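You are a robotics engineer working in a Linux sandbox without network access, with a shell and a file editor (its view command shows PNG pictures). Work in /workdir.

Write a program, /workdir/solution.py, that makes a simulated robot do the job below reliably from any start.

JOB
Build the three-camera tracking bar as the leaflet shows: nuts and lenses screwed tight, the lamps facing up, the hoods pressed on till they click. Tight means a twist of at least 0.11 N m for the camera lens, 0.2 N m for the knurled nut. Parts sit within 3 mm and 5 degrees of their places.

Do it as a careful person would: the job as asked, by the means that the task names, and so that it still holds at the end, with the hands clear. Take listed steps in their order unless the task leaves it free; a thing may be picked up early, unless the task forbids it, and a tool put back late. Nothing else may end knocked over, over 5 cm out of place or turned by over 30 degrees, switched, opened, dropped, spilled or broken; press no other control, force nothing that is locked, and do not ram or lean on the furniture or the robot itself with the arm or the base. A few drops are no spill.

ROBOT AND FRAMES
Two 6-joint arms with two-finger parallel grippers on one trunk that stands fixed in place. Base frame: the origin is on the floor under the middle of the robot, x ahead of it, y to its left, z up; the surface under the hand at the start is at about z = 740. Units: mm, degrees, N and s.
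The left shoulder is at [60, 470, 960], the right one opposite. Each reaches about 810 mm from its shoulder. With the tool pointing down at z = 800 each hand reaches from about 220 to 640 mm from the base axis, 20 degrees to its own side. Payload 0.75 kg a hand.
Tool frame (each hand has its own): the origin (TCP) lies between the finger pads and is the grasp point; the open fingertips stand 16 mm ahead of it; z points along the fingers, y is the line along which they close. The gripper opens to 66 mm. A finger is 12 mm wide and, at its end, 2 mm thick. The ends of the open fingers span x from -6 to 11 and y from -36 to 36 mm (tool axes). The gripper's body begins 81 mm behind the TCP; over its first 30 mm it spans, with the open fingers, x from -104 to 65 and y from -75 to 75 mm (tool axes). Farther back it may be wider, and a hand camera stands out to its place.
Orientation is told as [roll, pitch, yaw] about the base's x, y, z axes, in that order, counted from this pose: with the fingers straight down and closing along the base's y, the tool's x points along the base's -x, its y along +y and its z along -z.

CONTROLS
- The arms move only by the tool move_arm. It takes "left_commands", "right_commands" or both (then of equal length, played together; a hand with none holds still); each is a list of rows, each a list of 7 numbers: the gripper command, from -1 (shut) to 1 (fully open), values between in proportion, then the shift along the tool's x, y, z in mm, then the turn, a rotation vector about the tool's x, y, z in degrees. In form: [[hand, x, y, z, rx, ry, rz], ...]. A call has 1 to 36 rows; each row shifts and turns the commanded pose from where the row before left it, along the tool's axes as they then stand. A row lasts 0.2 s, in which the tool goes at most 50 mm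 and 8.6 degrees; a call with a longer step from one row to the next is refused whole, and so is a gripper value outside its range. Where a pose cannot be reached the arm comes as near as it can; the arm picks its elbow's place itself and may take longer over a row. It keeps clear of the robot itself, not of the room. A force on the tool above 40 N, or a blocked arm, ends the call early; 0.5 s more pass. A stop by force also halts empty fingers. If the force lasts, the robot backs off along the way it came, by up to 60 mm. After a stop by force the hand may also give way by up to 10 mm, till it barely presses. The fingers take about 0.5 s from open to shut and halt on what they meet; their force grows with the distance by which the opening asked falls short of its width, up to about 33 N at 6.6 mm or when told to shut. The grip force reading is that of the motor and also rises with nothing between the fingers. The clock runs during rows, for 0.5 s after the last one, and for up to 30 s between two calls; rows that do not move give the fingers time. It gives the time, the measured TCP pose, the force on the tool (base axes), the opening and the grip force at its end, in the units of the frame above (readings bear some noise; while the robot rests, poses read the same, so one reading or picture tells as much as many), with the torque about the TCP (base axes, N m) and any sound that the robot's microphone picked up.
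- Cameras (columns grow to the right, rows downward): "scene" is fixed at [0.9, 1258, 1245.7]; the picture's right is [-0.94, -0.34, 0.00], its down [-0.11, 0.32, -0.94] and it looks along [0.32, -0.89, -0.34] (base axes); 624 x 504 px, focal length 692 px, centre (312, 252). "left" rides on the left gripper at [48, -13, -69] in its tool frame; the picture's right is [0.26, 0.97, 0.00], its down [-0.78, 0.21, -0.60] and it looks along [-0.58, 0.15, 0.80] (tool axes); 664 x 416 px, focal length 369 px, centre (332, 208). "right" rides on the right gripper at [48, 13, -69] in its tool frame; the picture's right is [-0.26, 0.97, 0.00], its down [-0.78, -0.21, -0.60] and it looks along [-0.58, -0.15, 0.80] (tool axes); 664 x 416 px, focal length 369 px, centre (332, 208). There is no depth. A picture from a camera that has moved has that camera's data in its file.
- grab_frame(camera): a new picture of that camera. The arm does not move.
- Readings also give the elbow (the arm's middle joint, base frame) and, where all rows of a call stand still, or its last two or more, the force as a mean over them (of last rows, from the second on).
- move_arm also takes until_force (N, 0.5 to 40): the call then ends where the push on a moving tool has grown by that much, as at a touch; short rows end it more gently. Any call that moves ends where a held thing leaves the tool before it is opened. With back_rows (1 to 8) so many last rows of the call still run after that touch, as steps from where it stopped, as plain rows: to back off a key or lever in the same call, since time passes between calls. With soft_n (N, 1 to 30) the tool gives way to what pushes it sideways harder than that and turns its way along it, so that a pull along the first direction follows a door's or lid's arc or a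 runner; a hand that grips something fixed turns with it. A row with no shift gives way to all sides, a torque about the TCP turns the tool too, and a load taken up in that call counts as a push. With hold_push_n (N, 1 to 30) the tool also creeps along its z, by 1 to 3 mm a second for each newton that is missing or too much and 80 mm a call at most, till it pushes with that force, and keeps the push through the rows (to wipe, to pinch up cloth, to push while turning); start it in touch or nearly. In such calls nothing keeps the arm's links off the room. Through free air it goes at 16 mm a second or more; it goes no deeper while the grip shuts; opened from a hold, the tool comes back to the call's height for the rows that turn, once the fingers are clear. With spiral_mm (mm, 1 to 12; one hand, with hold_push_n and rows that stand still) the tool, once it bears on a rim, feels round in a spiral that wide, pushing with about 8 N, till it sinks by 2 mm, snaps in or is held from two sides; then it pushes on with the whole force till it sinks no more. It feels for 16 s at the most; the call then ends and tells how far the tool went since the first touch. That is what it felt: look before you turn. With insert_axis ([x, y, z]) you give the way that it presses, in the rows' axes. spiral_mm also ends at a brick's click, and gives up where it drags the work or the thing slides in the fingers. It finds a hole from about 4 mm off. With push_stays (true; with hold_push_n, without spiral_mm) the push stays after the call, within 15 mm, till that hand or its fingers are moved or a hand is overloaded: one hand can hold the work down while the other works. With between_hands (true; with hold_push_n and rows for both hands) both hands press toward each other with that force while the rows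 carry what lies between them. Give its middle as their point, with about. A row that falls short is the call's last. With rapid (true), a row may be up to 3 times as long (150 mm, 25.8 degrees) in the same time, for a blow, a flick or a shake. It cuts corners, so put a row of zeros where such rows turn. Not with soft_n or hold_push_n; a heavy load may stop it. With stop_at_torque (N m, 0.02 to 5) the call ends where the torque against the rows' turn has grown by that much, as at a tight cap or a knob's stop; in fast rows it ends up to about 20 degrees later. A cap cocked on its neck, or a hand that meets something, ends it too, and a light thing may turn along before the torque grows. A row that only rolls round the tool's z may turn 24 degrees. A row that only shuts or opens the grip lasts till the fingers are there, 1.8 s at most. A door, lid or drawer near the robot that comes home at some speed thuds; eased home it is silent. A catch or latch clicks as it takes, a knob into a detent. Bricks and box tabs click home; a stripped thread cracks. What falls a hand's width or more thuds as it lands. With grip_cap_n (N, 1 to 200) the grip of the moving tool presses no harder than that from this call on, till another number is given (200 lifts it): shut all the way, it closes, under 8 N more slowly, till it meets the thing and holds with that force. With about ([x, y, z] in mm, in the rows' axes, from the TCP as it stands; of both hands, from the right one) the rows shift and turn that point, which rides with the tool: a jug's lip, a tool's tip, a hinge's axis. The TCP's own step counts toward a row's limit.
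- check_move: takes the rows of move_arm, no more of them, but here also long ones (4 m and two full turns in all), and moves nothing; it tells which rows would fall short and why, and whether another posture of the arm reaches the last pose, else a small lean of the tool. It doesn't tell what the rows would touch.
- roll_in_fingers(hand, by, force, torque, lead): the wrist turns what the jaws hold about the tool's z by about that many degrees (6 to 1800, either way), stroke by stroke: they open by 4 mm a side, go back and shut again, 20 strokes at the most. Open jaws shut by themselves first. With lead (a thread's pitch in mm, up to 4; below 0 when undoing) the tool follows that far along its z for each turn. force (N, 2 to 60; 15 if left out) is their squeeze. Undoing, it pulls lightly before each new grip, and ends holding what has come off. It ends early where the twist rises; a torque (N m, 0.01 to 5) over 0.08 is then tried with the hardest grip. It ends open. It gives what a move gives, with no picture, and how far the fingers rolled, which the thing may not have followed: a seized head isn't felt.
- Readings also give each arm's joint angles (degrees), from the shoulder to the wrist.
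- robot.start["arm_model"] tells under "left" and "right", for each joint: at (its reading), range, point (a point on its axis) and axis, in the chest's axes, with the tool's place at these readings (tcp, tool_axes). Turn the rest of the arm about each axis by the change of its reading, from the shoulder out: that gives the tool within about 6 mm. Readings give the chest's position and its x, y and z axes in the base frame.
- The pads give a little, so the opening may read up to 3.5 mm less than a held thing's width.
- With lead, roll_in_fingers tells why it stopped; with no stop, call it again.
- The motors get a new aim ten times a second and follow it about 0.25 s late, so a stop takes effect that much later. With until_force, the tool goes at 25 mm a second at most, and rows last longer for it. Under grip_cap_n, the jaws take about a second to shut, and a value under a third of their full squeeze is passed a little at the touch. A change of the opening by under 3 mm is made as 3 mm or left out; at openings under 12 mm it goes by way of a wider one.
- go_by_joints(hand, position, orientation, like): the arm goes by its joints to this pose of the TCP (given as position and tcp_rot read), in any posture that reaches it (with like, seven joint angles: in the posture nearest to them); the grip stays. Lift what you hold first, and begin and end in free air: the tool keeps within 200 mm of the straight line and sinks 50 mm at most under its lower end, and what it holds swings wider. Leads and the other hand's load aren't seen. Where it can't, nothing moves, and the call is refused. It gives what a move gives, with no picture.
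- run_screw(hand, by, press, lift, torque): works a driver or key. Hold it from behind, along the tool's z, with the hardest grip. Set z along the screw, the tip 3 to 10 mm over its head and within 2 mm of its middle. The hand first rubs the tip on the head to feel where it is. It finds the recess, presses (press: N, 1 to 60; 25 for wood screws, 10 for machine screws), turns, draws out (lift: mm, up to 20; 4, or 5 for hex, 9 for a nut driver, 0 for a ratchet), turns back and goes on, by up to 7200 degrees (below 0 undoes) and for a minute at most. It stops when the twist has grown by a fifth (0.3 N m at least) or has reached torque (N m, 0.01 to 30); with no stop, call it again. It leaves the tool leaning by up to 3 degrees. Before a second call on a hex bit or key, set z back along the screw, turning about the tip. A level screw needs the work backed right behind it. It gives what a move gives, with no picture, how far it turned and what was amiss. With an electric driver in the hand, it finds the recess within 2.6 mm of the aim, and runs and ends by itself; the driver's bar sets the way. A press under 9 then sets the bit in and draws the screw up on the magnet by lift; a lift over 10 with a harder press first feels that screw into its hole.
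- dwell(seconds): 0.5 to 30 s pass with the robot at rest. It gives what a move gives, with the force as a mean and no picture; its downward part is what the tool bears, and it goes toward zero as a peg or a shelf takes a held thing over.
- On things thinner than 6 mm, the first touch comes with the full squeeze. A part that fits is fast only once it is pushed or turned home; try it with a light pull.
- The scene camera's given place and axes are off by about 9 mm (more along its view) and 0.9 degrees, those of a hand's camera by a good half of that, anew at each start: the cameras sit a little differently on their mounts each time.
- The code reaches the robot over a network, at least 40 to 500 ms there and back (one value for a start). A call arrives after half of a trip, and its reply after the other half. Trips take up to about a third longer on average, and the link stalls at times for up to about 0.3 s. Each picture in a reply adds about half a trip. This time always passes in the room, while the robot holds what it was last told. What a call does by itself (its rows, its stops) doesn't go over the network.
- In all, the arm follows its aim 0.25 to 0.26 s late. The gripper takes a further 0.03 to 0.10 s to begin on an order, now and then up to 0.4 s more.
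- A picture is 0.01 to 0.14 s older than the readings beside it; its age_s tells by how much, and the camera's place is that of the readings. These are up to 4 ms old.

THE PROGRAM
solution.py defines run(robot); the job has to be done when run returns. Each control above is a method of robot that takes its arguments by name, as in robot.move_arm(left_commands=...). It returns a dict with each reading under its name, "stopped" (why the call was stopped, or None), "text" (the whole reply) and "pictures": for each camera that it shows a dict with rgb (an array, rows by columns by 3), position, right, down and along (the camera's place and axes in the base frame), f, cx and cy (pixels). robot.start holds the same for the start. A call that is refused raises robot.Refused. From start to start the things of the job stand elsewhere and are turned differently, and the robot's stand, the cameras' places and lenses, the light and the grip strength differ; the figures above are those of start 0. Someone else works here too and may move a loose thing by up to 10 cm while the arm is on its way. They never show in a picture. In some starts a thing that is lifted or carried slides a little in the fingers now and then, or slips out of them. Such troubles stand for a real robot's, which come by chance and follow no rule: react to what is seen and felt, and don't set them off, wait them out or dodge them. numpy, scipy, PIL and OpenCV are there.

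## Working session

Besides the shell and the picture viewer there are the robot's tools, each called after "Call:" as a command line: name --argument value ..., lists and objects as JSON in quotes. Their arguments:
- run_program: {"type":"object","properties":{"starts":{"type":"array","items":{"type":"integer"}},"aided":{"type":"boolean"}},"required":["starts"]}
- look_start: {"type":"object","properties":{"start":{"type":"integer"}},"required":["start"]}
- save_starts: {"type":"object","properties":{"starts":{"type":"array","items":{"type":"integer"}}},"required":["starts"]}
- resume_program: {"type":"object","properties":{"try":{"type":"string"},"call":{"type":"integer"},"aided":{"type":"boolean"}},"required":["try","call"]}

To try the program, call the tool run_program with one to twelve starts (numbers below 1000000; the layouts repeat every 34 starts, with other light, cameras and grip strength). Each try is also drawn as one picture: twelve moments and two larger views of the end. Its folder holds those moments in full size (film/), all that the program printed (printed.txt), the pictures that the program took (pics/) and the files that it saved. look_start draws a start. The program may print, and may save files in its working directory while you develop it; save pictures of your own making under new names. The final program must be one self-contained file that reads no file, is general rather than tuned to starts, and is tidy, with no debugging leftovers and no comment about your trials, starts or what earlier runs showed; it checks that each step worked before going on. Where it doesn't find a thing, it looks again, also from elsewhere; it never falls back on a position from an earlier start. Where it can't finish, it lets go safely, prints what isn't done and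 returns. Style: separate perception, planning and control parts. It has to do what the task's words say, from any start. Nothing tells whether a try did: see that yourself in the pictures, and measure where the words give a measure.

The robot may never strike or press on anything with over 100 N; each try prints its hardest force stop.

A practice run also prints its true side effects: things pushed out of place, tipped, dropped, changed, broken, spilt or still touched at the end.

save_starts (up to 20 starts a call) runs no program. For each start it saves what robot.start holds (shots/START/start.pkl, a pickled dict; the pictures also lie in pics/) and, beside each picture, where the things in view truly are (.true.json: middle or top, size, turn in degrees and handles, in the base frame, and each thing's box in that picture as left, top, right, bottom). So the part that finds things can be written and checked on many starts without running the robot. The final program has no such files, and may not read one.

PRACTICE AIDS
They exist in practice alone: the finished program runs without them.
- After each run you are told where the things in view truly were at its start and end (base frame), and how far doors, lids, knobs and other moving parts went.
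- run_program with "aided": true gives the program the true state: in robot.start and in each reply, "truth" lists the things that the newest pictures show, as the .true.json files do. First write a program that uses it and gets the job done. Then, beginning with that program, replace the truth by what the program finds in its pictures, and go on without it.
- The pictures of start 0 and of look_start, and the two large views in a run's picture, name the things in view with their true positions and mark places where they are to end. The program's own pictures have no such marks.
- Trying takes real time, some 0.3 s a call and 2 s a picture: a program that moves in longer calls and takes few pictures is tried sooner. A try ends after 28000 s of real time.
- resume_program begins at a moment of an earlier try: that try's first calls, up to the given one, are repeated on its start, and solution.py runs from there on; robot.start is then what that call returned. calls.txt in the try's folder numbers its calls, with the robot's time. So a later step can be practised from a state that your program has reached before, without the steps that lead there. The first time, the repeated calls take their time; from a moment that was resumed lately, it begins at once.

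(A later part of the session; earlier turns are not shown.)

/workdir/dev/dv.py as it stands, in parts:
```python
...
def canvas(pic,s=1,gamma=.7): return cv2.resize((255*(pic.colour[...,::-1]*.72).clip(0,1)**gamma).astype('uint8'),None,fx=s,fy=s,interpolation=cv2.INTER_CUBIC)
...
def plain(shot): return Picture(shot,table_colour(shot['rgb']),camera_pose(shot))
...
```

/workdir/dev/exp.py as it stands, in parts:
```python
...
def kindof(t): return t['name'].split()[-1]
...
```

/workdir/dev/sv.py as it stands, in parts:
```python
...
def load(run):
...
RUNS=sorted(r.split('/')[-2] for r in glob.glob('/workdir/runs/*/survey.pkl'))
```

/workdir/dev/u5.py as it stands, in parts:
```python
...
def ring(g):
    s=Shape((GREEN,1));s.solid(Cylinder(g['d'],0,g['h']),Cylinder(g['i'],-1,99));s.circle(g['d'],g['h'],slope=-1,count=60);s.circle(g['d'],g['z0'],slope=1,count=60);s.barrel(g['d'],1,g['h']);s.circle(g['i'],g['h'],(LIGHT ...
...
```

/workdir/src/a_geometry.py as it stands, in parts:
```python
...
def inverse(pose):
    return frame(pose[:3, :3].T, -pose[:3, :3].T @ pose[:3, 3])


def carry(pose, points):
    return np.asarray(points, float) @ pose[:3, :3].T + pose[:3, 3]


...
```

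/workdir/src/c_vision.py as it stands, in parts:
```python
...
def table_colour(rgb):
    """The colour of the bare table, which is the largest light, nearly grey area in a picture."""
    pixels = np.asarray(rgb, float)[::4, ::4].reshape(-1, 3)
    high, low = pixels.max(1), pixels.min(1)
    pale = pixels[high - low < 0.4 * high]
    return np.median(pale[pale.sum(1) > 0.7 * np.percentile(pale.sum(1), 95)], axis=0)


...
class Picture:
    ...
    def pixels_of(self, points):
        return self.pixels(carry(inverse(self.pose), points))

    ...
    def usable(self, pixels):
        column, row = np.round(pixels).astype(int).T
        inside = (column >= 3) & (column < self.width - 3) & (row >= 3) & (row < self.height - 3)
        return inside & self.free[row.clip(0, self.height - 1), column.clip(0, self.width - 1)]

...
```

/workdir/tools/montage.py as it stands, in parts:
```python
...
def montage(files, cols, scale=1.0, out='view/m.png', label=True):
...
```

```bash
cd /workdir; cat dev/dv.py dev/exp.py dev/sv.py solution.py tools/layouts.py tools/montage.py
```

```text
import sys; sys.path[:0]=['/workdir/src','/workdir/dev','/workdir/tools']
from b_kinematics import *
from d_parts import *
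import pickle,time
from montage import montage
np.set_printoptions(precision=2,suppress=True,linewidth=200)
def canvas(pic,s=1,gamma=.7): return cv2.resize((255*(pic.colour[...,::-1]*.72).clip(0,1)**gamma).astype('uint8'),None,fx=s,fy=s,interpolation=cv2.INTER_CUBIC)
def draw(im,pic,shape,pose,s=1,col=(255,255,0),hidden_by=()):
    e=Edges(pic,shape,pose,hidden_by)
    for p in e.pixels: cv2.circle(im,tuple(np.round(((p+.5)*s-.5)*16).astype(int)),12,col,-1,cv2.LINE_AA,4)
def truepose(t):
    R=turn_about(Z,t['yaw'])
    if t['tilt']==90: R=R@turn_about(Y,90); return frame(R,np.array(t['centre'])-17*R[:,2])
    return frame(R,[*t['centre'][:2],t['foot_top_z'][0]])
def reading(r,h): return frame(orientation(*r[h+'_tcp_rot']),r[h+'_position'])
def rawshots(run):
    log=pickle.load(open(run+'/log.pkl','rb'));out=[];last=None
    for n,k,r in log:
        if n in('start','move_arm','dwell','roll_in_fingers','go_by_joints'): last=r
        if n=='grab_frame': out.append((k['camera'],r['pictures'][k['camera']],last,r.get('truth')))
    return log,out
def plain(shot): return Picture(shot,table_colour(shot['rgb']),camera_pose(shot))
class Rec:
    def __init__(s,robot): s.r=robot;s.start=robot.start;s.Refused=robot.Refused;s.log=[('start',{},robot.start)];s.truth=robot.start.get('truth');s.t=0;s.rig=None
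    def __getattr__(s,n):
        def f(**k):
            r=getattr(s.r,n)(**k);s.log.append((n,k,r));s.t=r.get('t',s.t)
            if r.get('truth'): s.truth=r['truth']
            if s.rig and 't' in r: s.log.append(('aims',{},(r['t'],[(a.aim.copy(),a.grip) for a in s.rig.arms])))
            return r
        return f
    def note(s,*a): s.log.append(('note',{},a))
    def save(s): pickle.dump(s.log,open('log.pkl','wb'))
_f=None
def say(*a):
    global _f
    _f=_f or open('out.txt','w');print(*a,file=_f,flush=True)
from dv import *
from g_arm import *
SH={'chassis':CHASSIS_SHAPE,'cover':cover_shape(),'camera':camera_shape(),'nut':nut_shape(),'lens':lens_shape(),'ring':tube_shape(GREEN,43,29.8,10.2),'hood':tube_shape(RED,55,47.9,35.5)}
def kindof(t): return t['name'].split()[-1]
def view_pose(arm,target,dist,yaw,lean):
    R=hand_axes(yaw,lean);d=R@unit([-.33,.08*arm.sign,.94]);return frame(R,target-dist*d-R@arm.calibration.mount[:3,3])
def go(a,T,clear=870):
    q=a.posture(T);assert q is not None,T
    P=a.pose;path=[]
    if P[2,3]<clear-5: path=a.line(moved(P,(clear-P[2,3])*Z))
    U=moved(T,max(0,clear-T[2,3])*Z);qu=a.joints_for(U,q)
    path+=a.arc(path[-1] if path else a.joints,qu)
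    if T[2,3]<clear: path+=[a.joints_for(between(U,T,p),q) for p in eased(rows_between(U,T,25))]
    a.follow(path);a.arrive()
def park(a): go(a,frame(hand_axes(0),(330,a.sign*430,940)))
def setup(robot):
    rig=Rig(robot);rig.first=robot.start.get('truth');park(rig.right)
    for a in rig.arms:
        c=a.calibration;centre=np.array([490,0,750.])
        for off,dist,yaw,lean in[(60,380,-10,5),(90,230,-45,0),(130,200,15,0),(60,260,-20,18),(120,260,-20,-15)]:
            T=view_pose(a,centre+a.sign*off*Y,dist,a.sign*yaw,lean)
            if a.chain.stretch(T)>585 or a.posture(T) is None: continue
            go(a,T);pic=a.look()
            if len(c.finger_fits)<2:
                f=find_fingers(pic,c.given_mount,a.opening)
                if f: c.finger_fits.append(f);calibrate([c]);pic.free=~finger_mask(pic,c.mount,a.opening)
            f=find_chassis(pic);say(a.side,f and (round(f.support,2),f.count))
            if f and f.count>250: c.sightings.append((a.joints,f,0));calibrate([c]);rig.chassis=a.pose@c.mount@f.pose;centre=rig.chassis[:3,3]+10*Z
        park(a)
    r=calibrate([a.calibration for a in rig.arms]);say('cal rms',r.std(),[np.degrees(a.calibration.offsets) for a in rig.arms])
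    q,f,_=c.sightings[-1];P=c.tool(q)@c.mount@f.pose;rig.chassis=on_table(*P[:2,3],heading(P[:3,0]));say('chassis',P[:3,3],heading(P[:3,0]))
    pickle.dump(([(a.calibration.values,a.calibration.given_mount,a.table_colours) for a in rig.arms],rig.chassis),open('cal.pkl','wb'))
    return rig
def restore(robot,run,aims=None):
    st=pickle.load(open(f'/workdir/runs/{run}/log.pkl','rb'))[0][2]
    for k in('arm_model','pictures'):
        if not robot.start.get(k) or k=='pictures': robot.start[k]=st[k]
    rig=Rig(robot);rig.first=st['truth'];v,rig.chassis=pickle.load(open(f'/workdir/runs/{run}/cal.pkl','rb'))
    for a,(x,m,t) in zip(rig.arms,v): a.calibration.given_mount=m;a.calibration.set(x);a.table_colours=t
    robot.rig=rig
    if aims:
        log=pickle.load(open(f'/workdir/runs/{aims}/log.pkl','rb'))
        t,st=min([r for n,k,r in log if n=='aims'],key=lambda r:abs(r[0]-robot.start['t']));say('restored at',t,robot.start['t'])
        for a,(aim,grip) in zip(rig.arms,st): a.aim,a.grip=aim,grip
    return rig
NP=[0]
def shot(pic,tag,*items):
    im=canvas(pic,1.5)
    for (sh,P,*h),col in zip(items,[(0,255,255),(255,255,0),(255,0,255)]): draw(im,pic,sh,inverse(pic.pose)@P,1.5,col,[(s,inverse(pic.pose)@p) for s,p in h])
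    cv2.putText(im,tag,(5,20),0,.7,(255,0,0),2);NP[0]+=1;cv2.imwrite(f'd{NP[0]:03d}.jpg',im)
def sight(pic,kind,P,mm=6,yaw=5,tilt=.4,slide=0,hid=(),doubt=None):
    back=inverse(pic.pose);sh=SH[kind] if isinstance(kind,str) else kind
    if doubt is None:
        B=P[:3,:3].T;A=np.kron(np.eye(2),B);doubt=A@spread((mm,mm,1.5),(tilt,tilt,yaw))@A.T
    f=fit_shape(pic,sh,back@P,doubt,slide,hidden_by=[(SH[k],back@p) for k,p in hid]);Q=pic.pose@f.pose
    say('  sight',kind if isinstance(kind,str) else '',round(f.support,2),f.count,'d',Q[:3,3]-P[:3,3],np.degrees(rotvec_of(Q[:3,:3]@P[:3,:3].T)));return Q
def upright(P): return frame(turn_between(P[:3,2],Z)@P[:3,:3],P[:3,3])
def truths(robot,kind): return [t for t in robot.truth if kindof(t)==kind]
def near(robot,kind,p): return min(truths(robot,kind),key=lambda t:np.linalg.norm(np.array(t['centre'][:2])-p[:2]))
def tell(r,h): say('    reply',r['stopped'],'|',r['t'],r[h+'_position'],'F',r[h+'_ft_force'],'M',r[h+'_moment'],'open',r[h+'_opening'],r[h+'_finger_force'],[l for l in r['text'].split('\n') if not l.startswith(('left_','right_','chest','t:','left joints','right joints'))])
def pick(a,kind,P,R,at,width,up=45,spare=16,**kw):
    "at: TCP in the part's frame"
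    a.grip=min(66,width+spare+10);G=frame(R,carry(P,at));go(a,G@shift(z=-up))
    pic=a.look();P=sight(pic,kind,P,slide=20);shot(pic,'pick '+kind,(SH[kind],P));G=frame(R,carry(P,at));a.grip=min(66,width+spare)
    a.glide(G@shift(z=-up+10),G,speed=10);a.settle(G,1.0,2);say('  at grasp',step_of(inverse(G)@a.pose)[:3]);held=inverse(a.pose)@P
    tell(a.set_grip(0,4,**kw),a.side);held[1,3]-=carry(held,at)[1]
    a.glide(moved(a.pose,50*Z),speed=20);return inhand(a,kind,held)
def inhand(a,kind,held,pic=None):
    pic=pic or a.look();A=adjoint(inverse(held));P=sight(pic,kind,a.pose@held,doubt=A@spread((2,.5,2),(1,4,1))@A.T);shot(pic,'held '+kind,(SH[kind],P))
    held=inverse(a.pose)@P;say('  held',held[:3,3],held[:3,2],'open',a.opening);return held

def first(rig,kind,p=(0,0)): return truepose(min([t for t in rig.first if kindof(t)==kind],key=lambda t:np.linalg.norm(np.array(t['centre'][:2])-p)))
def along(P): return P if P[1,0]>0 else P@frame(turn_about(Z,180))
def place_camera(rig,a,P,x):
    held=pick(a,'camera',P,hand_axes(wrap(heading(P[:3,0]),90)),(0,0,31),34)
    C=rig.chassis;S=C@shift(x,0,11)
    S=min([S@frame(turn_about(Z,90*k)) for k in range(4)],key=lambda s:abs(heading(-(s@inverse(held))[:3,0])));rel=inverse(C)@S
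    go(a,moved(S@inverse(held),20*Z))
    for up in(13,):
        pic=a.look();held=inhand(a,'camera',held,pic);C=sight(pic,'chassis',C,3,1,hid=[('camera',a.pose@held)])
        G=C@rel@inverse(held);a.settle(moved(G,up*Z))
    a.follow(a.line(moved(G,-6*Z),speed=4));say('camera end',step_of(inverse(C@rel)@a.pose@held))
    a.set_grip(46);a.glide(moved(a.pose,50*Z));rig.chassis=on_table(*C[:2,3],heading(C[:3,0]))
def bar_shape(cams=(0,160)):
    s=chassis_shape();s.include(cover_shape(),0,11)
    for x in cams: s.include(camera_shape(),x,11)
    for x in STUDS: s.barrel(8.3,46,58,(LIGHT,1),(x,0),outline=(ANY,1))
    return s
SH['bar']=bar_shape()

def twist(r,a): return float(np.array(r[a.side+'_moment'])@a.pose[:3,2])
def roll(a,deg,rate=24,rest=1,dz=0,**kw):
    n=int(np.ceil(abs(deg)/rate));g=a.grip/33-1
    rows=[[g,0,0,dz/n,0,0,deg/n]]*n+[[g,0,0,0,0,0,0]]*rest
    P=a.chain.pose(a.aim);s=np.sign(a.chain.pose_and_jacobian(a.aim)[1][3:,5]@P[:3,2])
    a.aim=a.chain.nearest(P@shift(z=dz),a.aim)[0];a.aim[5]+=s*np.radians(deg)
    r=a.rig.call('move_arm',**{a.side+'_commands':rows},**kw)
    if r['stopped']: a.aim[5]=a.joints[5]
    return r
def lean_on(a,dz,rest=2):
    return a.rig.play({a:[a.joints_for(moved(a.pose,dz*Z),a.joints)]*rest})
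def brief(robot,*kinds): return [(kindof(t),t['centre'],t['yaw'],t['tilt']) for t in robot.truth if kindof(t) in kinds]
def over(a,p):
    R=a.pose[:3,:3];return frame(turn_between(R[:,2],-Z)@R,p)
def sounds(r): return [l for l in r['text'].split('\n') if not l.startswith(('left','right','chest','t:'))]
def screw(robot,a,C,kind,x,h,steps=20,cap=20):
    B=lambda:[(y[0][:3],*y[1:]) for y in brief(robot,kind,'chassis') if abs(y[1][0]-425)<20]
    stop=None
    for k in range(12):
        r=roll(a,160+np.degrees(a.joints[5]),16,2,1,stop_at_torque=0.12);stop=r['stopped'];p=carry(C,(x,0,h))
        say(k,r['t'],'stop',bool(stop),'j6',np.degrees(a.joints[5]).round(1),'twist',round(twist(r,a),3),'F',a.force,'at',a.pose[:3,3]-p,a.opening,sounds(r) if not stop else '')
        a.aim=a.joints_for(over(a,a.pose[:3,3]),a.joints);a.set_grip(46);r=roll(a,np.degrees(a.joints[5])-160,24,1);a.arrive();say('    back',round(twist(r,a),3),a.pose[:3,3]-p)
        pic=a.look();say('   ',B());P=sight(pic,kind,C@shift(x,0,43 if kind=='lens' else 47),doubt=spread((2,2,3),.3));C=sight(pic,'bar',C,3,1,hid=[(kind,P)]);say('    rel',(inverse(C)@P)[:3,3]);shot(pic,'s',(SH[kind],P),(SH['bar'],C,(SH[kind],P)))
        p=np.r_[P[:2,3],carry(C,(x,0,h))[2]];n=len(robot.log);ok=a.settle(over(a,p),0.7);say('    settled',ok,(len(robot.log)-n)//2,a.pose[:3,3]-p)
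        r=a.set_grip(0,5,grip_cap_n=200 if stop else cap)
        if stop: break
    for k in range(steps):
        r=roll(a,4,4,2);pic=a.look()
        say(k,'lag',np.degrees(a.joints[5]-a.aim[5]).round(2),'twist',round(twist(r,a),3),B(),sounds(r))
    return C
from exp import *
import glob
def load(run):
    d=pickle.load(open(f'/workdir/runs/{run}/survey.pkl','rb'));st=d['start'];cals={};T={}
    for side,(v,m,tc) in zip(('left','right'),d['cal']):
        c=Calibration(Chain(st['arm_model'][side],frame(np.transpose(st['chest axes']),st['chest position'])),m);c.set(v);cals[side]=(c,np.median(tc,axis=0))
    for x in d['data']:
        for t in x[4]: T[(t['name'],tuple(t['centre']))]=t
    def pics():
        for side,q,op,shot,tr in d['data']:
            c,tc=cals[side];p=Picture(shot,tc,c.tool(q)@c.mount);p.free=~finger_mask(p,c.mount,op);p.side=side;yield p
    return pics,[t for t in T.values() if kindof(t) in SH],d
RUNS=sorted(r.split('/')[-2] for r in glob.glob('/workdir/runs/*/survey.pkl'))
import sys; sys.path.insert(0,'/workdir/dev')
from exp import *
CELLS=np.array([(x,y,755.) for x in range(230,780,20) for y in range(-640,641,20)])
def run(robot):
    robot=Rec(robot);data=[]
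    try:
        look=Arm.look
        def logged(a):
            pic=look(a);data.append((a.side,a.joints.copy(),a.opening,robot.log[-1][2]['pictures'][a.side],robot.truth));a.last=pic;return pic
        Arm.look=logged
        rig=setup(robot);n=len(data);views=[]
        for a in rig.arms:
            inner=cv2.erode(np.pad(a.last.free,1).astype('uint8'),np.ones((41,41)))[1:-1,1:-1]>0
            for x,y,t,lean in itertools.product((300,420,540,660),(-30,130,290,450,600),(-30,30),(-15,5,25)):
                p=np.array([x,a.sign*y,750.]);T=view_pose(a,p,300,heading(p-a.chain.shoulder)+t,lean)
                if a.chain.stretch(T)>580 or T[0,3]>560: continue
                q=a.posture(T)
                if q is None: continue
                s=carry(inverse(T@a.calibration.mount),CELLS);u=a.last.pixels(s).round().astype(int);d=np.linalg.norm(s,axis=1)
                ok=(u[:,0]>=0)&(u[:,0]<inner.shape[1])&(u[:,1]>=0)&(u[:,1]<inner.shape[0])&(d<470)&((T@a.calibration.mount)[2,3]-750>.55*d)
                ok[ok]=inner[u[ok,1],u[ok,0]];views.append((a,T,ok))
        w=1.*(np.minimum(*[np.linalg.norm(CELLS[:,:2]-a.chain.shoulder[:2],axis=1) for a in rig.arms])<740);w0=w.sum();plan=[]
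        for k in range(14):
            v=max(views,key=lambda v:w[v[2]].sum());views=[u for u in views if u is not v];w[v[2]]*=.2;plan.append(v);say(v[0].side,v[1][:3,3],(w==1).sum()/w0,w.sum()/w0)
        for a in rig.arms:
            for b,T,_ in plan:
                if b is a: go(a,T);a.look()
            park(a)
        pickle.dump(dict(data=data,n=n,cal=[(a.calibration.values,a.calibration.given_mount,a.table_colours) for a in rig.arms],start={k:v for k,v in robot.start.items() if k!='pictures'}),open('survey.pkl','wb'))
    finally: pass
import json,glob,pickle,numpy as np,cv2,sys
sys.path.insert(0,'tools')
from montage import montage
def things(s):
    T={}
    for c in ['scene','left','right']:
        for t in json.load(open(f'shots/{s}/pics/000_{c}.true.json'))['things']:
            T[(t['name'],tuple(t['centre']))]=t
    return list(T.values())
if __name__=='__main__':
  ims=[]
  col={'tracker chassis':(0,0,255),'tracker cover':(90,60,60),'tracker camera':(150,150,150),'lamp ring':(0,160,0),'camera lens':(0,0,0),'lens hood':(0,0,200),'knurled nut':(255,0,0)}
  from collections import Counter
  for s in range(36):
    T=things(s); d=pickle.load(open(f'shots/{s}/start.pkl','rb'))
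    im=np.full((300,620,3),230,np.uint8)
    P=lambda x,y:(int(310-y*0.45),int(340-x*0.45))
    for t in T:
        c=t['centre'];a=np.radians(t['yaw']);sx,sy,sz=t['size']
        if t['name']=='camera lens': sx=34
        pts=[P(c[0]+np.cos(a)*u*sx/2-np.sin(a)*v*sy/2,c[1]+np.sin(a)*u*sx/2+np.cos(a)*v*sy/2) for u,v in[(1,1),(1,-1),(-1,-1),(-1,1)]]
        if t['name'] in('lamp ring','lens hood','knurled nut'): cv2.circle(im,P(*c[:2]),int(sx*0.225),col[t['name']],2)
        else: cv2.polylines(im,[np.array(pts)],True,col.get(t['name'],(255,0,255)),2)
    cv2.putText(im,str(s),(3,20),0,0.7,(0,0,0),2)
    for y in(470,-470):
        for r in (250,600): cv2.circle(im,P(60,y),int(r*.45),(200,200,120),1)
    ims.append(im)
    ch=[t for t in T if t['name']=='tracker chassis'][0];cv=[t for t in T if t['name']=='tracker cover'][0]
    print(s,len(T),'ch',ch['centre'],ch['yaw'],'cv',cv['centre'],cv['yaw'],cv['tilt'],d['left_position'],d['right_position'],d['chest position'],[round(p['f']) for p in d['pictures'].values()],[p['rgb'].shape[:2] for p in d['pictures'].values()],sorted(set((t['name'][-4:],t['tilt']) for t in T if t['tilt'])))
  montage(ims[:18],3,1,'view/l1.png');montage(ims[18:],3,1,'view/l2.png')
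import sys, cv2, numpy as np
def montage(files, cols, scale=1.0, out='view/m.png', label=True):
    ims=[]
    for f in files:
        im=cv2.imread(f) if isinstance(f,str) else f
        im=cv2.resize(im,None,fx=scale,fy=scale,interpolation=cv2.INTER_AREA if scale<1 else cv2.INTER_CUBIC)
        if label and isinstance(f,str): cv2.putText(im,f[-34:],(3,12),cv2.FONT_HERSHEY_SIMPLEX,0.4,(0,255,255),1)
        ims.append(im)
    h=max(i.shape[0] for i in ims); w=max(i.shape[1] for i in ims)
    rows=(len(ims)+cols-1)//cols
    M=np.zeros((rows*h,cols*w,3),np.uint8)
    for k,i in enumerate(ims):
        M[k//cols*h:k//cols*h+i.shape[0],k%cols*w:k%cols*w+i.shape[1]]=i
    cv2.imwrite(out,M)
if __name__=='__main__':
    montage(sys.argv[4:],int(sys.argv[2]),float(sys.argv[3]),sys.argv[1])
```

```bash
cd /workdir/dev; cat > x1.py <<'E'
from sv import *
pics,T,d=load(sys.argv[1]);ims=[canvas(p) for p in pics()]
print(len(ims),d['n'])
montage(ims[d['n']:d['n']+12],3,.7,'/workdir/view/m.png')
for t in T: print(t['name'],t['centre'],t['yaw'],t['tilt'])
E
python x1.py 027_start5
```

```text
21 7
tracker chassis [480.0, 50.0, 770.0] -90.0 0
tracker cover [598.0, 129.0, 758.0] 87.0 0
tracker camera [583.0, 389.0, 758.0] 6.0 0
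lamp ring [315.0, -216.0, 745.0] 109.0 0
tracker camera [341.0, 41.0, 758.0] 57.0 0
lamp ring [429.0, -253.0, 745.0] 32.0 0
tracker camera [400.0, 197.0, 758.0] 167.0 0
lamp ring [371.0, -354.0, 745.0] -30.0 0
camera lens [306.0, 287.0, 754.0] -180.0 90
lens hood [382.0, -125.0, 758.0] -147.0 0
camera lens [672.0, 94.0, 754.0] -86.0 90
lens hood [637.0, -151.0, 758.0] 169.0 0
camera lens [419.0, 341.0, 754.0] 33.0 90
lens hood [612.0, -323.0, 758.0] 130.0 0
knurled nut [367.0, 117.0, 748.0] 69.0 0
knurled nut [362.0, 285.0, 748.0] -94.0 0
```

View /workdir/view/m.png

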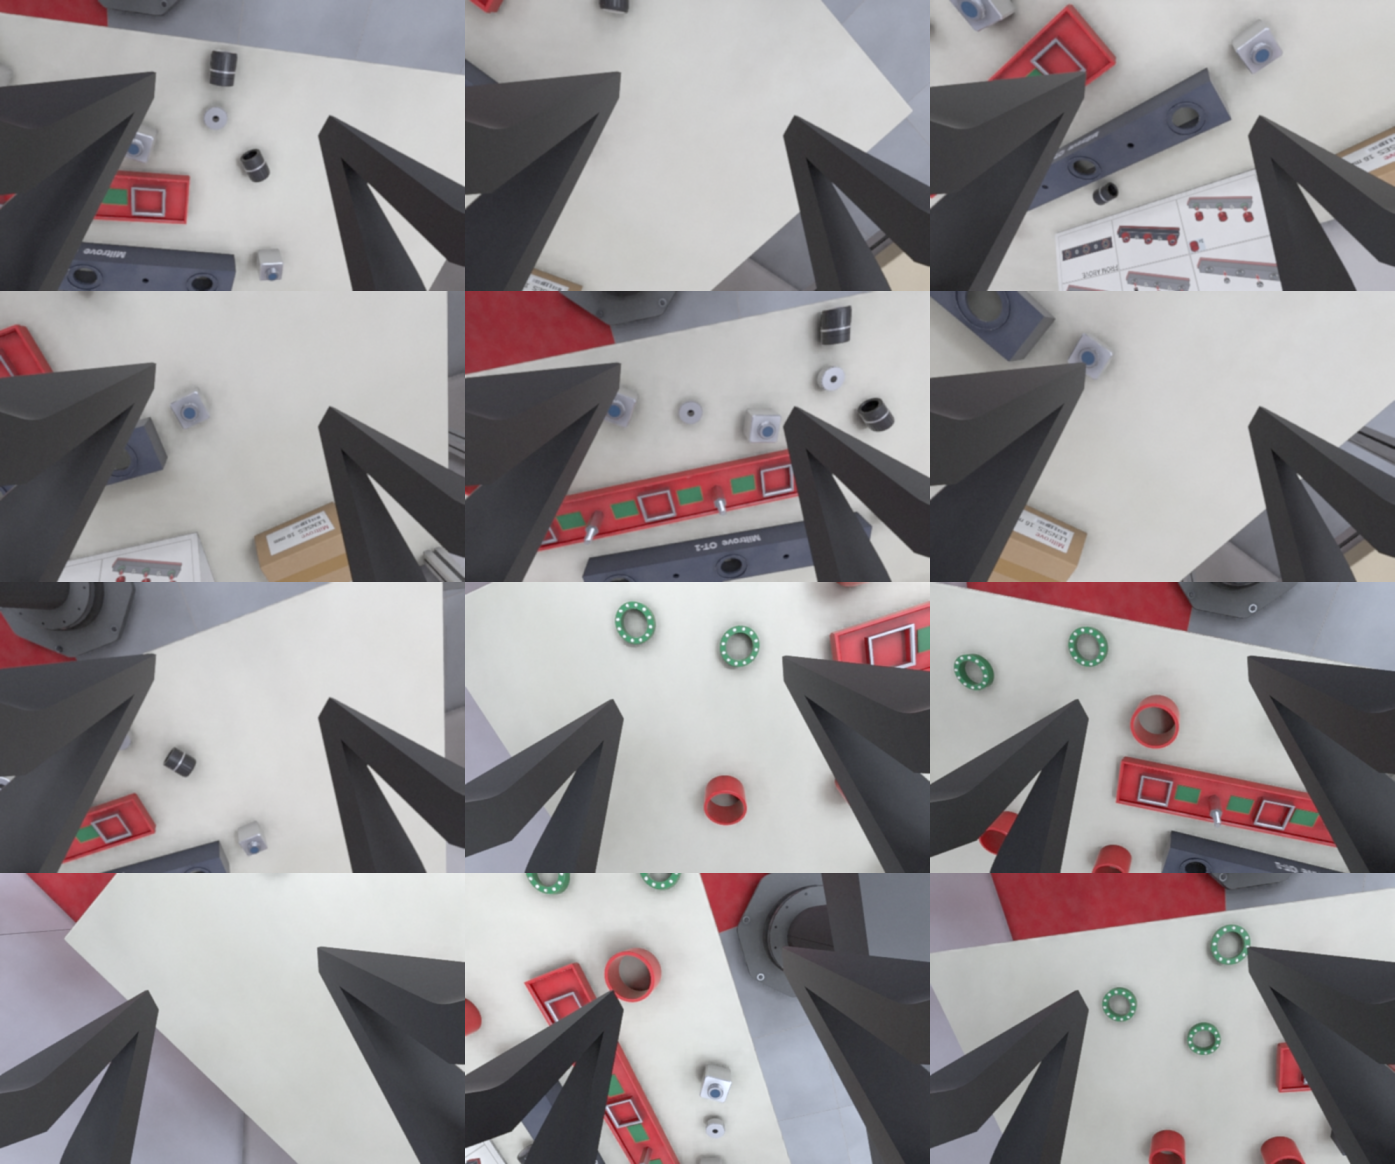

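View /workdir/start0/pics/000_scene.png

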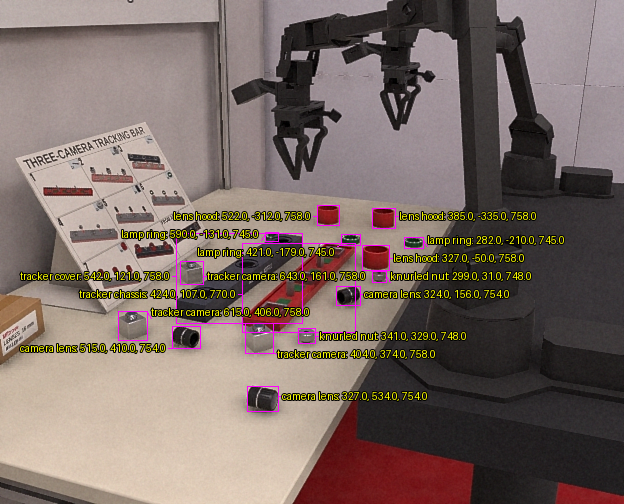

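```bash
cd /workdir; ls runs | tr '\n' ' '; for r in 016 026; do echo "== $r"; cat runs/${r}_start0/solution.py; done; tail -40 runs/016_start0/out.txt | cut -c1-200
```

```text
003_start0 004_start0 005_start0 006_start1 006_start2 006_start3 006_start4 006_start5 006_start6 007_start1 007_start4 008_start1 009_start1 010_start1 011_start1 012_start1 013_start1 014_start1 015_start1 016_start0 017_start0 018_start0 019_start0 020_start0 021_start0 022_start0 023_start0 024_start0 025_start0 026_start0 027_start14 027_start16 027_start2 027_start21 027_start3 027_start34 027_start5 027_start9 == 016
import sys; sys.path.insert(0,'/workdir/dev')
from exp import *
def run(robot):
    robot=Rec(robot)
    try:
        rig=setup(robot);L,R=rig.arms;a=L
        place_camera(rig,L,first(rig,'camera',(404,374)),160);place_camera(rig,L,first(rig,'camera',(615,406)),0);say('calls',len(robot.log))
        P=along(first(rig,'cover'))
        held=pick(a,'cover',P,hand_axes(heading(P[:3,0])-180,25),(0,0,29),58,up=40)
        C=rig.chassis;G=C@shift(0,0,11)@inverse(held);go(a,moved(G,32*Z),clear=860)
        go(R,view_pose(R,carry(C,(-90,0,35)),230,40,20))
        for up in(24,23,23):
            pic=R.look();Q=sight(pic,'cover',a.pose@held,3,1,1);Cs=sight(pic,'chassis',C,3,1,hid=[('cover',Q)]);shot(pic,'obs',(SH['cover'],Q),(SH['chassis'],Cs,(SH['cover'],Q)))
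            rel=inverse(Cs)@Q;say('rel',rel[:3,3],np.degrees(rotvec_of(rel[:3,:3])));G=a.pose@inverse(held@inverse(rel)@shift(0,0,11)) if 0 else (a.pose@held@inverse(rel))@shift(0,0,11)@inverse(held)
            a.settle(moved(G,up*Z))
        for d in(12,0,-8):
            tell(a.follow(a.line(moved(G,d*Z),speed=4)),a.side);say(d,step_of(inverse(G)@a.pose))
        pic=R.look();shot(pic,'down');a.set_grip(66);a.glide(moved(a.pose,60*Z));park(R);pic=a.look();say(truths(robot,'cover'),truths(robot,'chassis'));say('calls',len(robot.log))
    finally: robot.save()
== 026
import sys; sys.path.insert(0,'/workdir/dev')
from exp import *
def put(robot,a,C,kind,held,x,top,seat,ds):
    def goal(C,held):
        R=hand_axes(0);R=turn_between(R@held[:3,2],Z)@R
        return frame(R,carry(C,(x,0,top))-R@held[:3,3])
    go(a,moved(goal(C,held),20*Z),clear=890)
    for up in(8,6):
        pic=a.look();held=inhand(a,kind,held,pic);C=sight(pic,'bar',C,3,1,hid=[(kind,a.pose@held)]);shot(pic,'bar',(SH['bar'],C,(SH[kind],a.pose@held)))
        G=goal(C,held);a.settle(moved(G,up*Z))
    G=moved(G,(seat-top)*Z)
    for d in ds:
        r=a.follow(a.line(moved(G,d*Z),speed=4));tell(r,a.side);say(d,a.pose[:3,3]-G[:3,3]);pic=a.look();say([b for b in brief(robot,kind) if b[1][1]>200])
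        if r['stopped']: a.aim=a.joints;break
    shot(pic,'on');a.follow([a.joints]*2);a.set_grip(66);a.glide(moved(a.pose,60*Z));pic=a.look();shot(pic,'after');say([b for b in brief(robot,kind) if b[1][1]>200])
def run(robot):
    robot=Rec(robot)
    try:
        rig=restore(robot,'016_start0','025_start0');L,R=rig.arms;a=L;C=rig.chassis
        SH['bar'].include(SH['lens'],160,41)
        a.set_grip(50);a.glide(moved(a.pose,60*Z));park(a)
        held=pick(R,'ring',first(rig,'ring',(282,-210)),hand_axes(0),(0,0,21.5),43)
        G=frame(hand_axes(0),(250,-20,761));go(R,moved(G,10*Z));R.glide(moved(G,-1*Z),speed=4);R.set_grip(60);R.glide(moved(G,60*Z));park(R)
        held=pick(a,'ring',on_table(250,-20,0),hand_axes(-30),(0,0,22),43)
        put(robot,a,C,'ring',held,160,75,44,(15,0,-5))
        held=pick(a,'hood',first(rig,'hood',(327,-50)),hand_axes(-60,6),(0,0,32),55,up=40)
        put(robot,a,C,'hood',held,160,75,44,(14,0,-6,-12,-18))
    finally: robot.save()
  at grasp [0.14 0.02 1.93]
    reply None | 44.0 [405.6, 375.5, 770.4] F [1.6, -0.3, 7.1] M [0.17, 0.19, 0.06] open 33.0 32.8 []
  sight camera 0.96 91 d [ 1.05 -0.21 -0.33] [-0.35  0.01 -0.38]
  held [-1.04  0.74 29.4 ] [ 0. -0. -1.] open 33.0
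  sight camera 0.98 91 d [-0.29 -0.13 -0.01] [-0.24  0.39 -0.18]
  held [-0.76  0.6  29.41] [-0.  0. -1.] open 33.0
  sight chassis 0.89 116 d [-1.02  0.44  0.3 ] [0.04 0.05 0.1 ]
camera end [ 0.34 -0.19 -0.64 -0.   -0.    0.  ]
  sight camera 0.9 119 d [ 1.66  1.53 -0.1 ] [-0.1   0.24 -0.39]
  at grasp [ 0.19 -0.67  2.36]
    reply None | 76.8 [615.1, 406.1, 769.6] F [-9.3, 2.5, 3.4] M [0.05, -0.16, -0.09] open 33.0 32.7 []
  sight camera 0.95 91 d [1.01 0.11 0.07] [-0.31 -0.24  0.  ]
  held [-1.06  0.56 28.55] [ 0.01  0.   -1.  ] open 33.0
  sight camera 0.99 91 d [-0.29  0.07 -0.1 ] [ 0.08  0.49 -0.07]
  held [-0.76  0.63 28.64] [-0.  0. -1.] open 33.0
  sight chassis 0.97 177 d [0.82 0.58 0.63] [-0.07  0.03  0.05]
camera end [-0.47  0.15 -0.48 -0.   -0.    0.  ]
calls 53
  sight cover 0.94 223 d [ 2.95  1.84 -0.39] [ 0.08  0.07 -0.1 ]
  at grasp [-0.24  0.45  1.79]
    reply None | 114.8 [544.5, 120.9, 768.9] F [-1.3, 1.6, 3.4] M [0.19, 0.36, -0.35] open 57.6 33.3 []
  sight cover 0.92 198 d [ 0.68 -1.43  0.36] [-0.7  -0.13  0.  ]
  held [11.12  0.65 24.7 ] [-0.41  0.   -0.91] open 57.6
  sight cover 0.78 248 d [ 0.25  2.2  -0.42] [ 0.14  0.47 -0.11]
  sight chassis 0.96 139 d [-0.37  0.44  0.31] [ 0.06  0.03 -0.09]
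rel [-0.04 -2.73 50.59] [-0.87  0.12  0.37]
  sight cover 0.75 248 d [-0.11  2.38 -0.22] [ 0.12  0.47 -0.17]
  sight chassis 0.97 37 d [-0.14  0.   -0.02] [ 0.01 -0.   -0.19]
rel [ 1.44 -0.74 33.28] [-0.3  -0.12 -0.15]
  sight cover 0.77 243 d [ 0.13  2.14 -0.06] [ 0.11  0.45 -0.06]
  sight chassis 1.0 36 d [ 0.02 -0.    0.  ] [ 0.01 -0.   -0.19]
rel [ 0.11  1.57 33.19] [ 0.33  0.27 -0.03]
    reply None | 155.4 [423.6, 105.8, 790.7] F [-4.1, 3.5, -1.0] M [0.07, 0.09, -0.01] open 57.6 32.5 []
12 [-5.7  -1.1  -9.58  0.   -0.   -0.  ]
    reply None | 157.5 [424.4, 107.0, 779.9] F [-8.4, 5.3, 2.3] M [0.29, 0.1, 0.08] open 57.6 33.0 []
0 [-0.07 -0.44 -0.24  0.01  0.   -0.01]
    reply None | 159.6 [425.8, 106.3, 779.8] F [-3.5, 7.6, 15.4] M [0.38, 0.47, -0.09] open 57.6 32.9 []
-8 [-0.63  0.96  0.14  0.01 -0.01 -0.01]
[{'name': 'tracker cover', 'centre': [425.0, 106.0, 769.0], 'size': [410.0, 58.0, 36.0], 'yaw': 89.0, 'tilt': 0, 'foot_top_z': [751.0, 787.0]}] [{'name': 'tracker chassis', 'centre': [424.0, 107.0, 77
calls 92
```

```bash
cd /workdir/dev; cat > x2.py <<'E'
from sv import *
rows=[]
for run in RUNS:
    pics,T,d=load(run);got={'camera':[],'nut':[],'lens':[],'ring':[]}
    for p in pics():
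        for t in T:
            k=kindof(t)
            if k not in got: continue
            u=p.pixels_of(np.array([t['centre']],float))
            if carry(inverse(p.pose),t['centre'])[2]<50 or not p.usable(u.clip(-9,9999))[0] or min(u[0,0],u[0,1],p.width-u[0,0],p.height-u[0,1])<40: continue
            x,y=u[0].round().astype(int);im=canvas(p)[y-40:y+40,x-40:x+40]
            b=cv2.cvtColor(((p.channels[BLUE][y-40:y+40,x-40:x+40]*2500+100).clip(0,255)).astype('uint8'),cv2.COLOR_GRAY2BGR)
            got[k].append(np.hstack([im,b]))
    r=[]
    for k,n in(('camera',3),('nut',3),('lens',1),('ring',1)):
        g=got[k];r+=[g[i] for i in np.linspace(0,len(g)-1,n).astype(int)]
    rows.append(np.hstack(r))
cv2.imwrite('/workdir/view/m.png',cv2.resize(np.vstack(rows),None,fx=1.2,fy=1.2))
E
python x2.py
```

```text
(no output)
```

View /workdir/view/m.png

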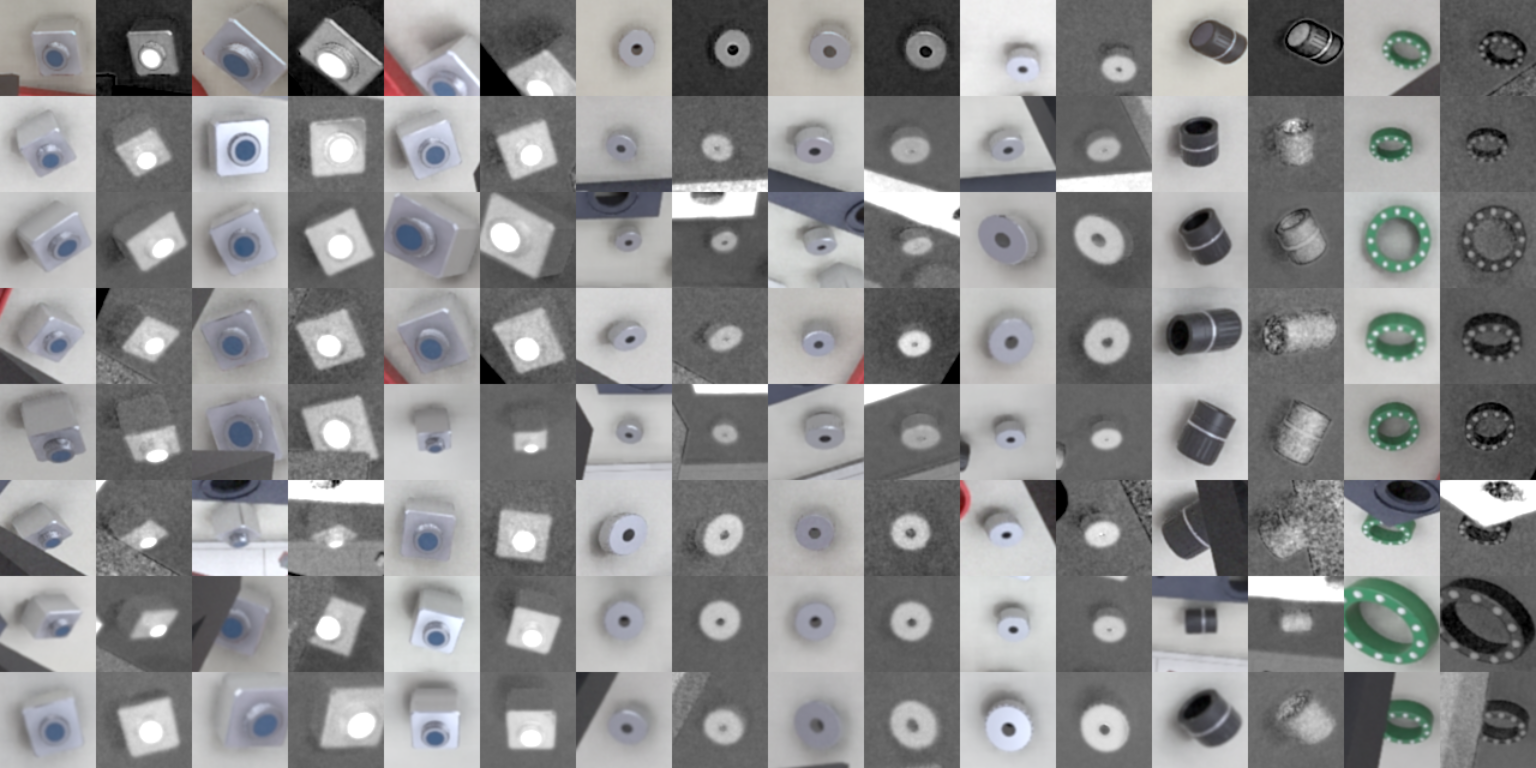

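```bash
cd /workdir/dev; cat > x3.py <<'E'
from sv import *
import json
for s in range(36):
    d=pickle.load(open(f'/workdir/shots/{s}/start.pkl','rb'));out=[]
    for c in('left','right'):
        p=plain(d['pictures'][c])
        for t in json.load(open(f'/workdir/shots/{s}/pics/000_{c}.true.json'))['things']:
            if kindof(t) not in('camera','nut'): continue
            k=[k for k in t if 'box' in k][0];l,tp,r,b=map(int,t[k])
            if l<8 or tp<8 or r>p.width-8 or b>p.height-8: continue
            B=cv2.GaussianBlur(p.channels[BLUE],(0,0),1);L=p.channels[LIGHT];ins=B[tp:b,l:r];ring=B[tp-7:b+7,l-7:r+7].copy();ring[7:-7,7:-7]=np.nan
            if np.percentile(L[tp-7:b+7,l-7:r+7],10)<.6: continue
            out.append(f"{kindof(t)[0]}{1000*(np.percentile(ins,75)-np.nanmedian(ring)):.0f}/{1000*np.nanmedian(ring):.0f}")
    print(s,*out,end=' | ')
print()
for run in RUNS[:3]:
    pics,T,d=load(run);print(run,[tuple((table_colour(x[3]['rgb'])).astype(int).tolist()) for x in d['data'][::2]])
E
python x3.py
```

```text
Traceback (most recent call last):
  File "/workdir/dev/x3.py", line 9, in <module>
    k=[k for k in t if 'box' in k][0];l,tp,r,b=map(int,t[k])
      ~~~~~~~~~~~~~~~~~~~~~~~~~~~~^^^
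IndexError: list index out of range
```

```bash
cd /workdir/dev; head -c 700 /workdir/shots/3/pics/000_left.true.json
```

```text
{"time_s": 0.0, "things": [{"name": "tracker chassis", "centre": [459.0, 32.0, 770.0], "size": [420.0, 68.0, 60.0], "yaw": -91.0, "tilt": 0, "foot_top_z": [740.0, 800.0], "box": [46, 54, 431, 197]}, {"name": "tracker cover", "centre": [551.0, 30.0, 758.0], "size": [410.0, 58.0, 36.0], "yaw": -89.0, "tilt": 0, "foot_top_z": [740.0, 776.0], "box": [176, 164, 401, 245]}, {"name": "tracker camera", "centre": [576.0, 362.0, 758.0], "size": [34.0, 34.0, 37.0], "yaw": 145.0, "tilt": 0, "foot_top_z": [740.0, 777.0], "box": [446, 232, 481, 266]}, {"name": "lamp ring", "centre": [346.0, -263.0, 745.0], "size": [43.0, 43.0, 11.0], "yaw": 83.0, "tilt": 0, "foot_top_z": [740.0, 751.0]}, {"name": "tracker
```

```bash
cd /workdir/dev; sed -i "s/k=\[k for k in t if 'box' in k\]\[0\];l,tp,r,b=map(int,t\[k\])/l,tp,r,b=map(int,t.get('box',[0]*4))/" x3.py; python x3.py
```

```text
0 c41/-4 c29/-9 c29/-7 | 1 c30/-5 n30/-3 | 2 c37/-6 | 3 c24/-1 c43/4 n46/3 n27/2 | 4 c31/-2 n41/-4 n38/-3 | 5 c40/-1 | 6 | 7 c45/-1 n41/-3 | 8 c39/1 c42/-1 c43/-6 n27/-1 n32/2 | 9 c40/-3 n37/-4 | 10 c32/-5 c42/-8 n38/1 n44/-1 | 11 | 12 c40/-3 | 13 c36/1 n36/1 n37/-2 | 14 c38/-18 n34/-20 n39/-19 c38/-1 n38/0 | 15 | 16 | 17 | 18 c30/-5 n35/-1 | 19 n42/-4 n43/-3 | 20 c42/-3 n41/-6 n39/-1 | 21 c34/0 n32/-0 n54/-8 | 22 c40/-3 c35/3 n46/-3 | 23 c35/-4 c35/-1 n40/-5 n37/0 | 24 c44/2 n37/-2 | 25 c33/-6 n41/0 n50/1 | 26 c26/-5 n26/-1 | 27 c48/-6 c35/2 c36/3 | 28 n39/-3 n42/0 n43/-0 | 29 c42/-4 c30/-6 c44/-1 n39/0 n41/-7 | 30 c36/-0 | 31 c42/-2 c35/-5 n31/-0 n45/-4 | 32 c43/-1 n39/-2 n43/-1 | 33 c42/0 c27/-3 c30/1 | 34 c40/-1 c30/-5 c30/-3 n44/1 | 35 c29/-7 n30/-5 | 
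027_start14 [(236, 175, 149), (170, 156, 142), (153, 115, 104), (253, 187, 153), (255, 191, 155), (177, 162, 146), (164, 150, 135), (176, 161, 145), (180, 165, 149)]
027_start16 [(184, 179, 173), (185, 180, 171), (175, 172, 167), (170, 167, 158), (159, 154, 147), (181, 176, 168), (194, 189, 180), (181, 176, 167), (153, 149, 142), (151, 147, 140), (162, 158, 151), (158, 153, 146)]
027_start2 [(151, 141, 127), (160, 149, 135), (187, 173, 166), (169, 154, 145), (171, 157, 147), (168, 156, 140), (164, 153, 137), (171, 159, 143), (164, 152, 136), (148, 136, 128), (167, 154, 144), (172, 159, 149)]
```

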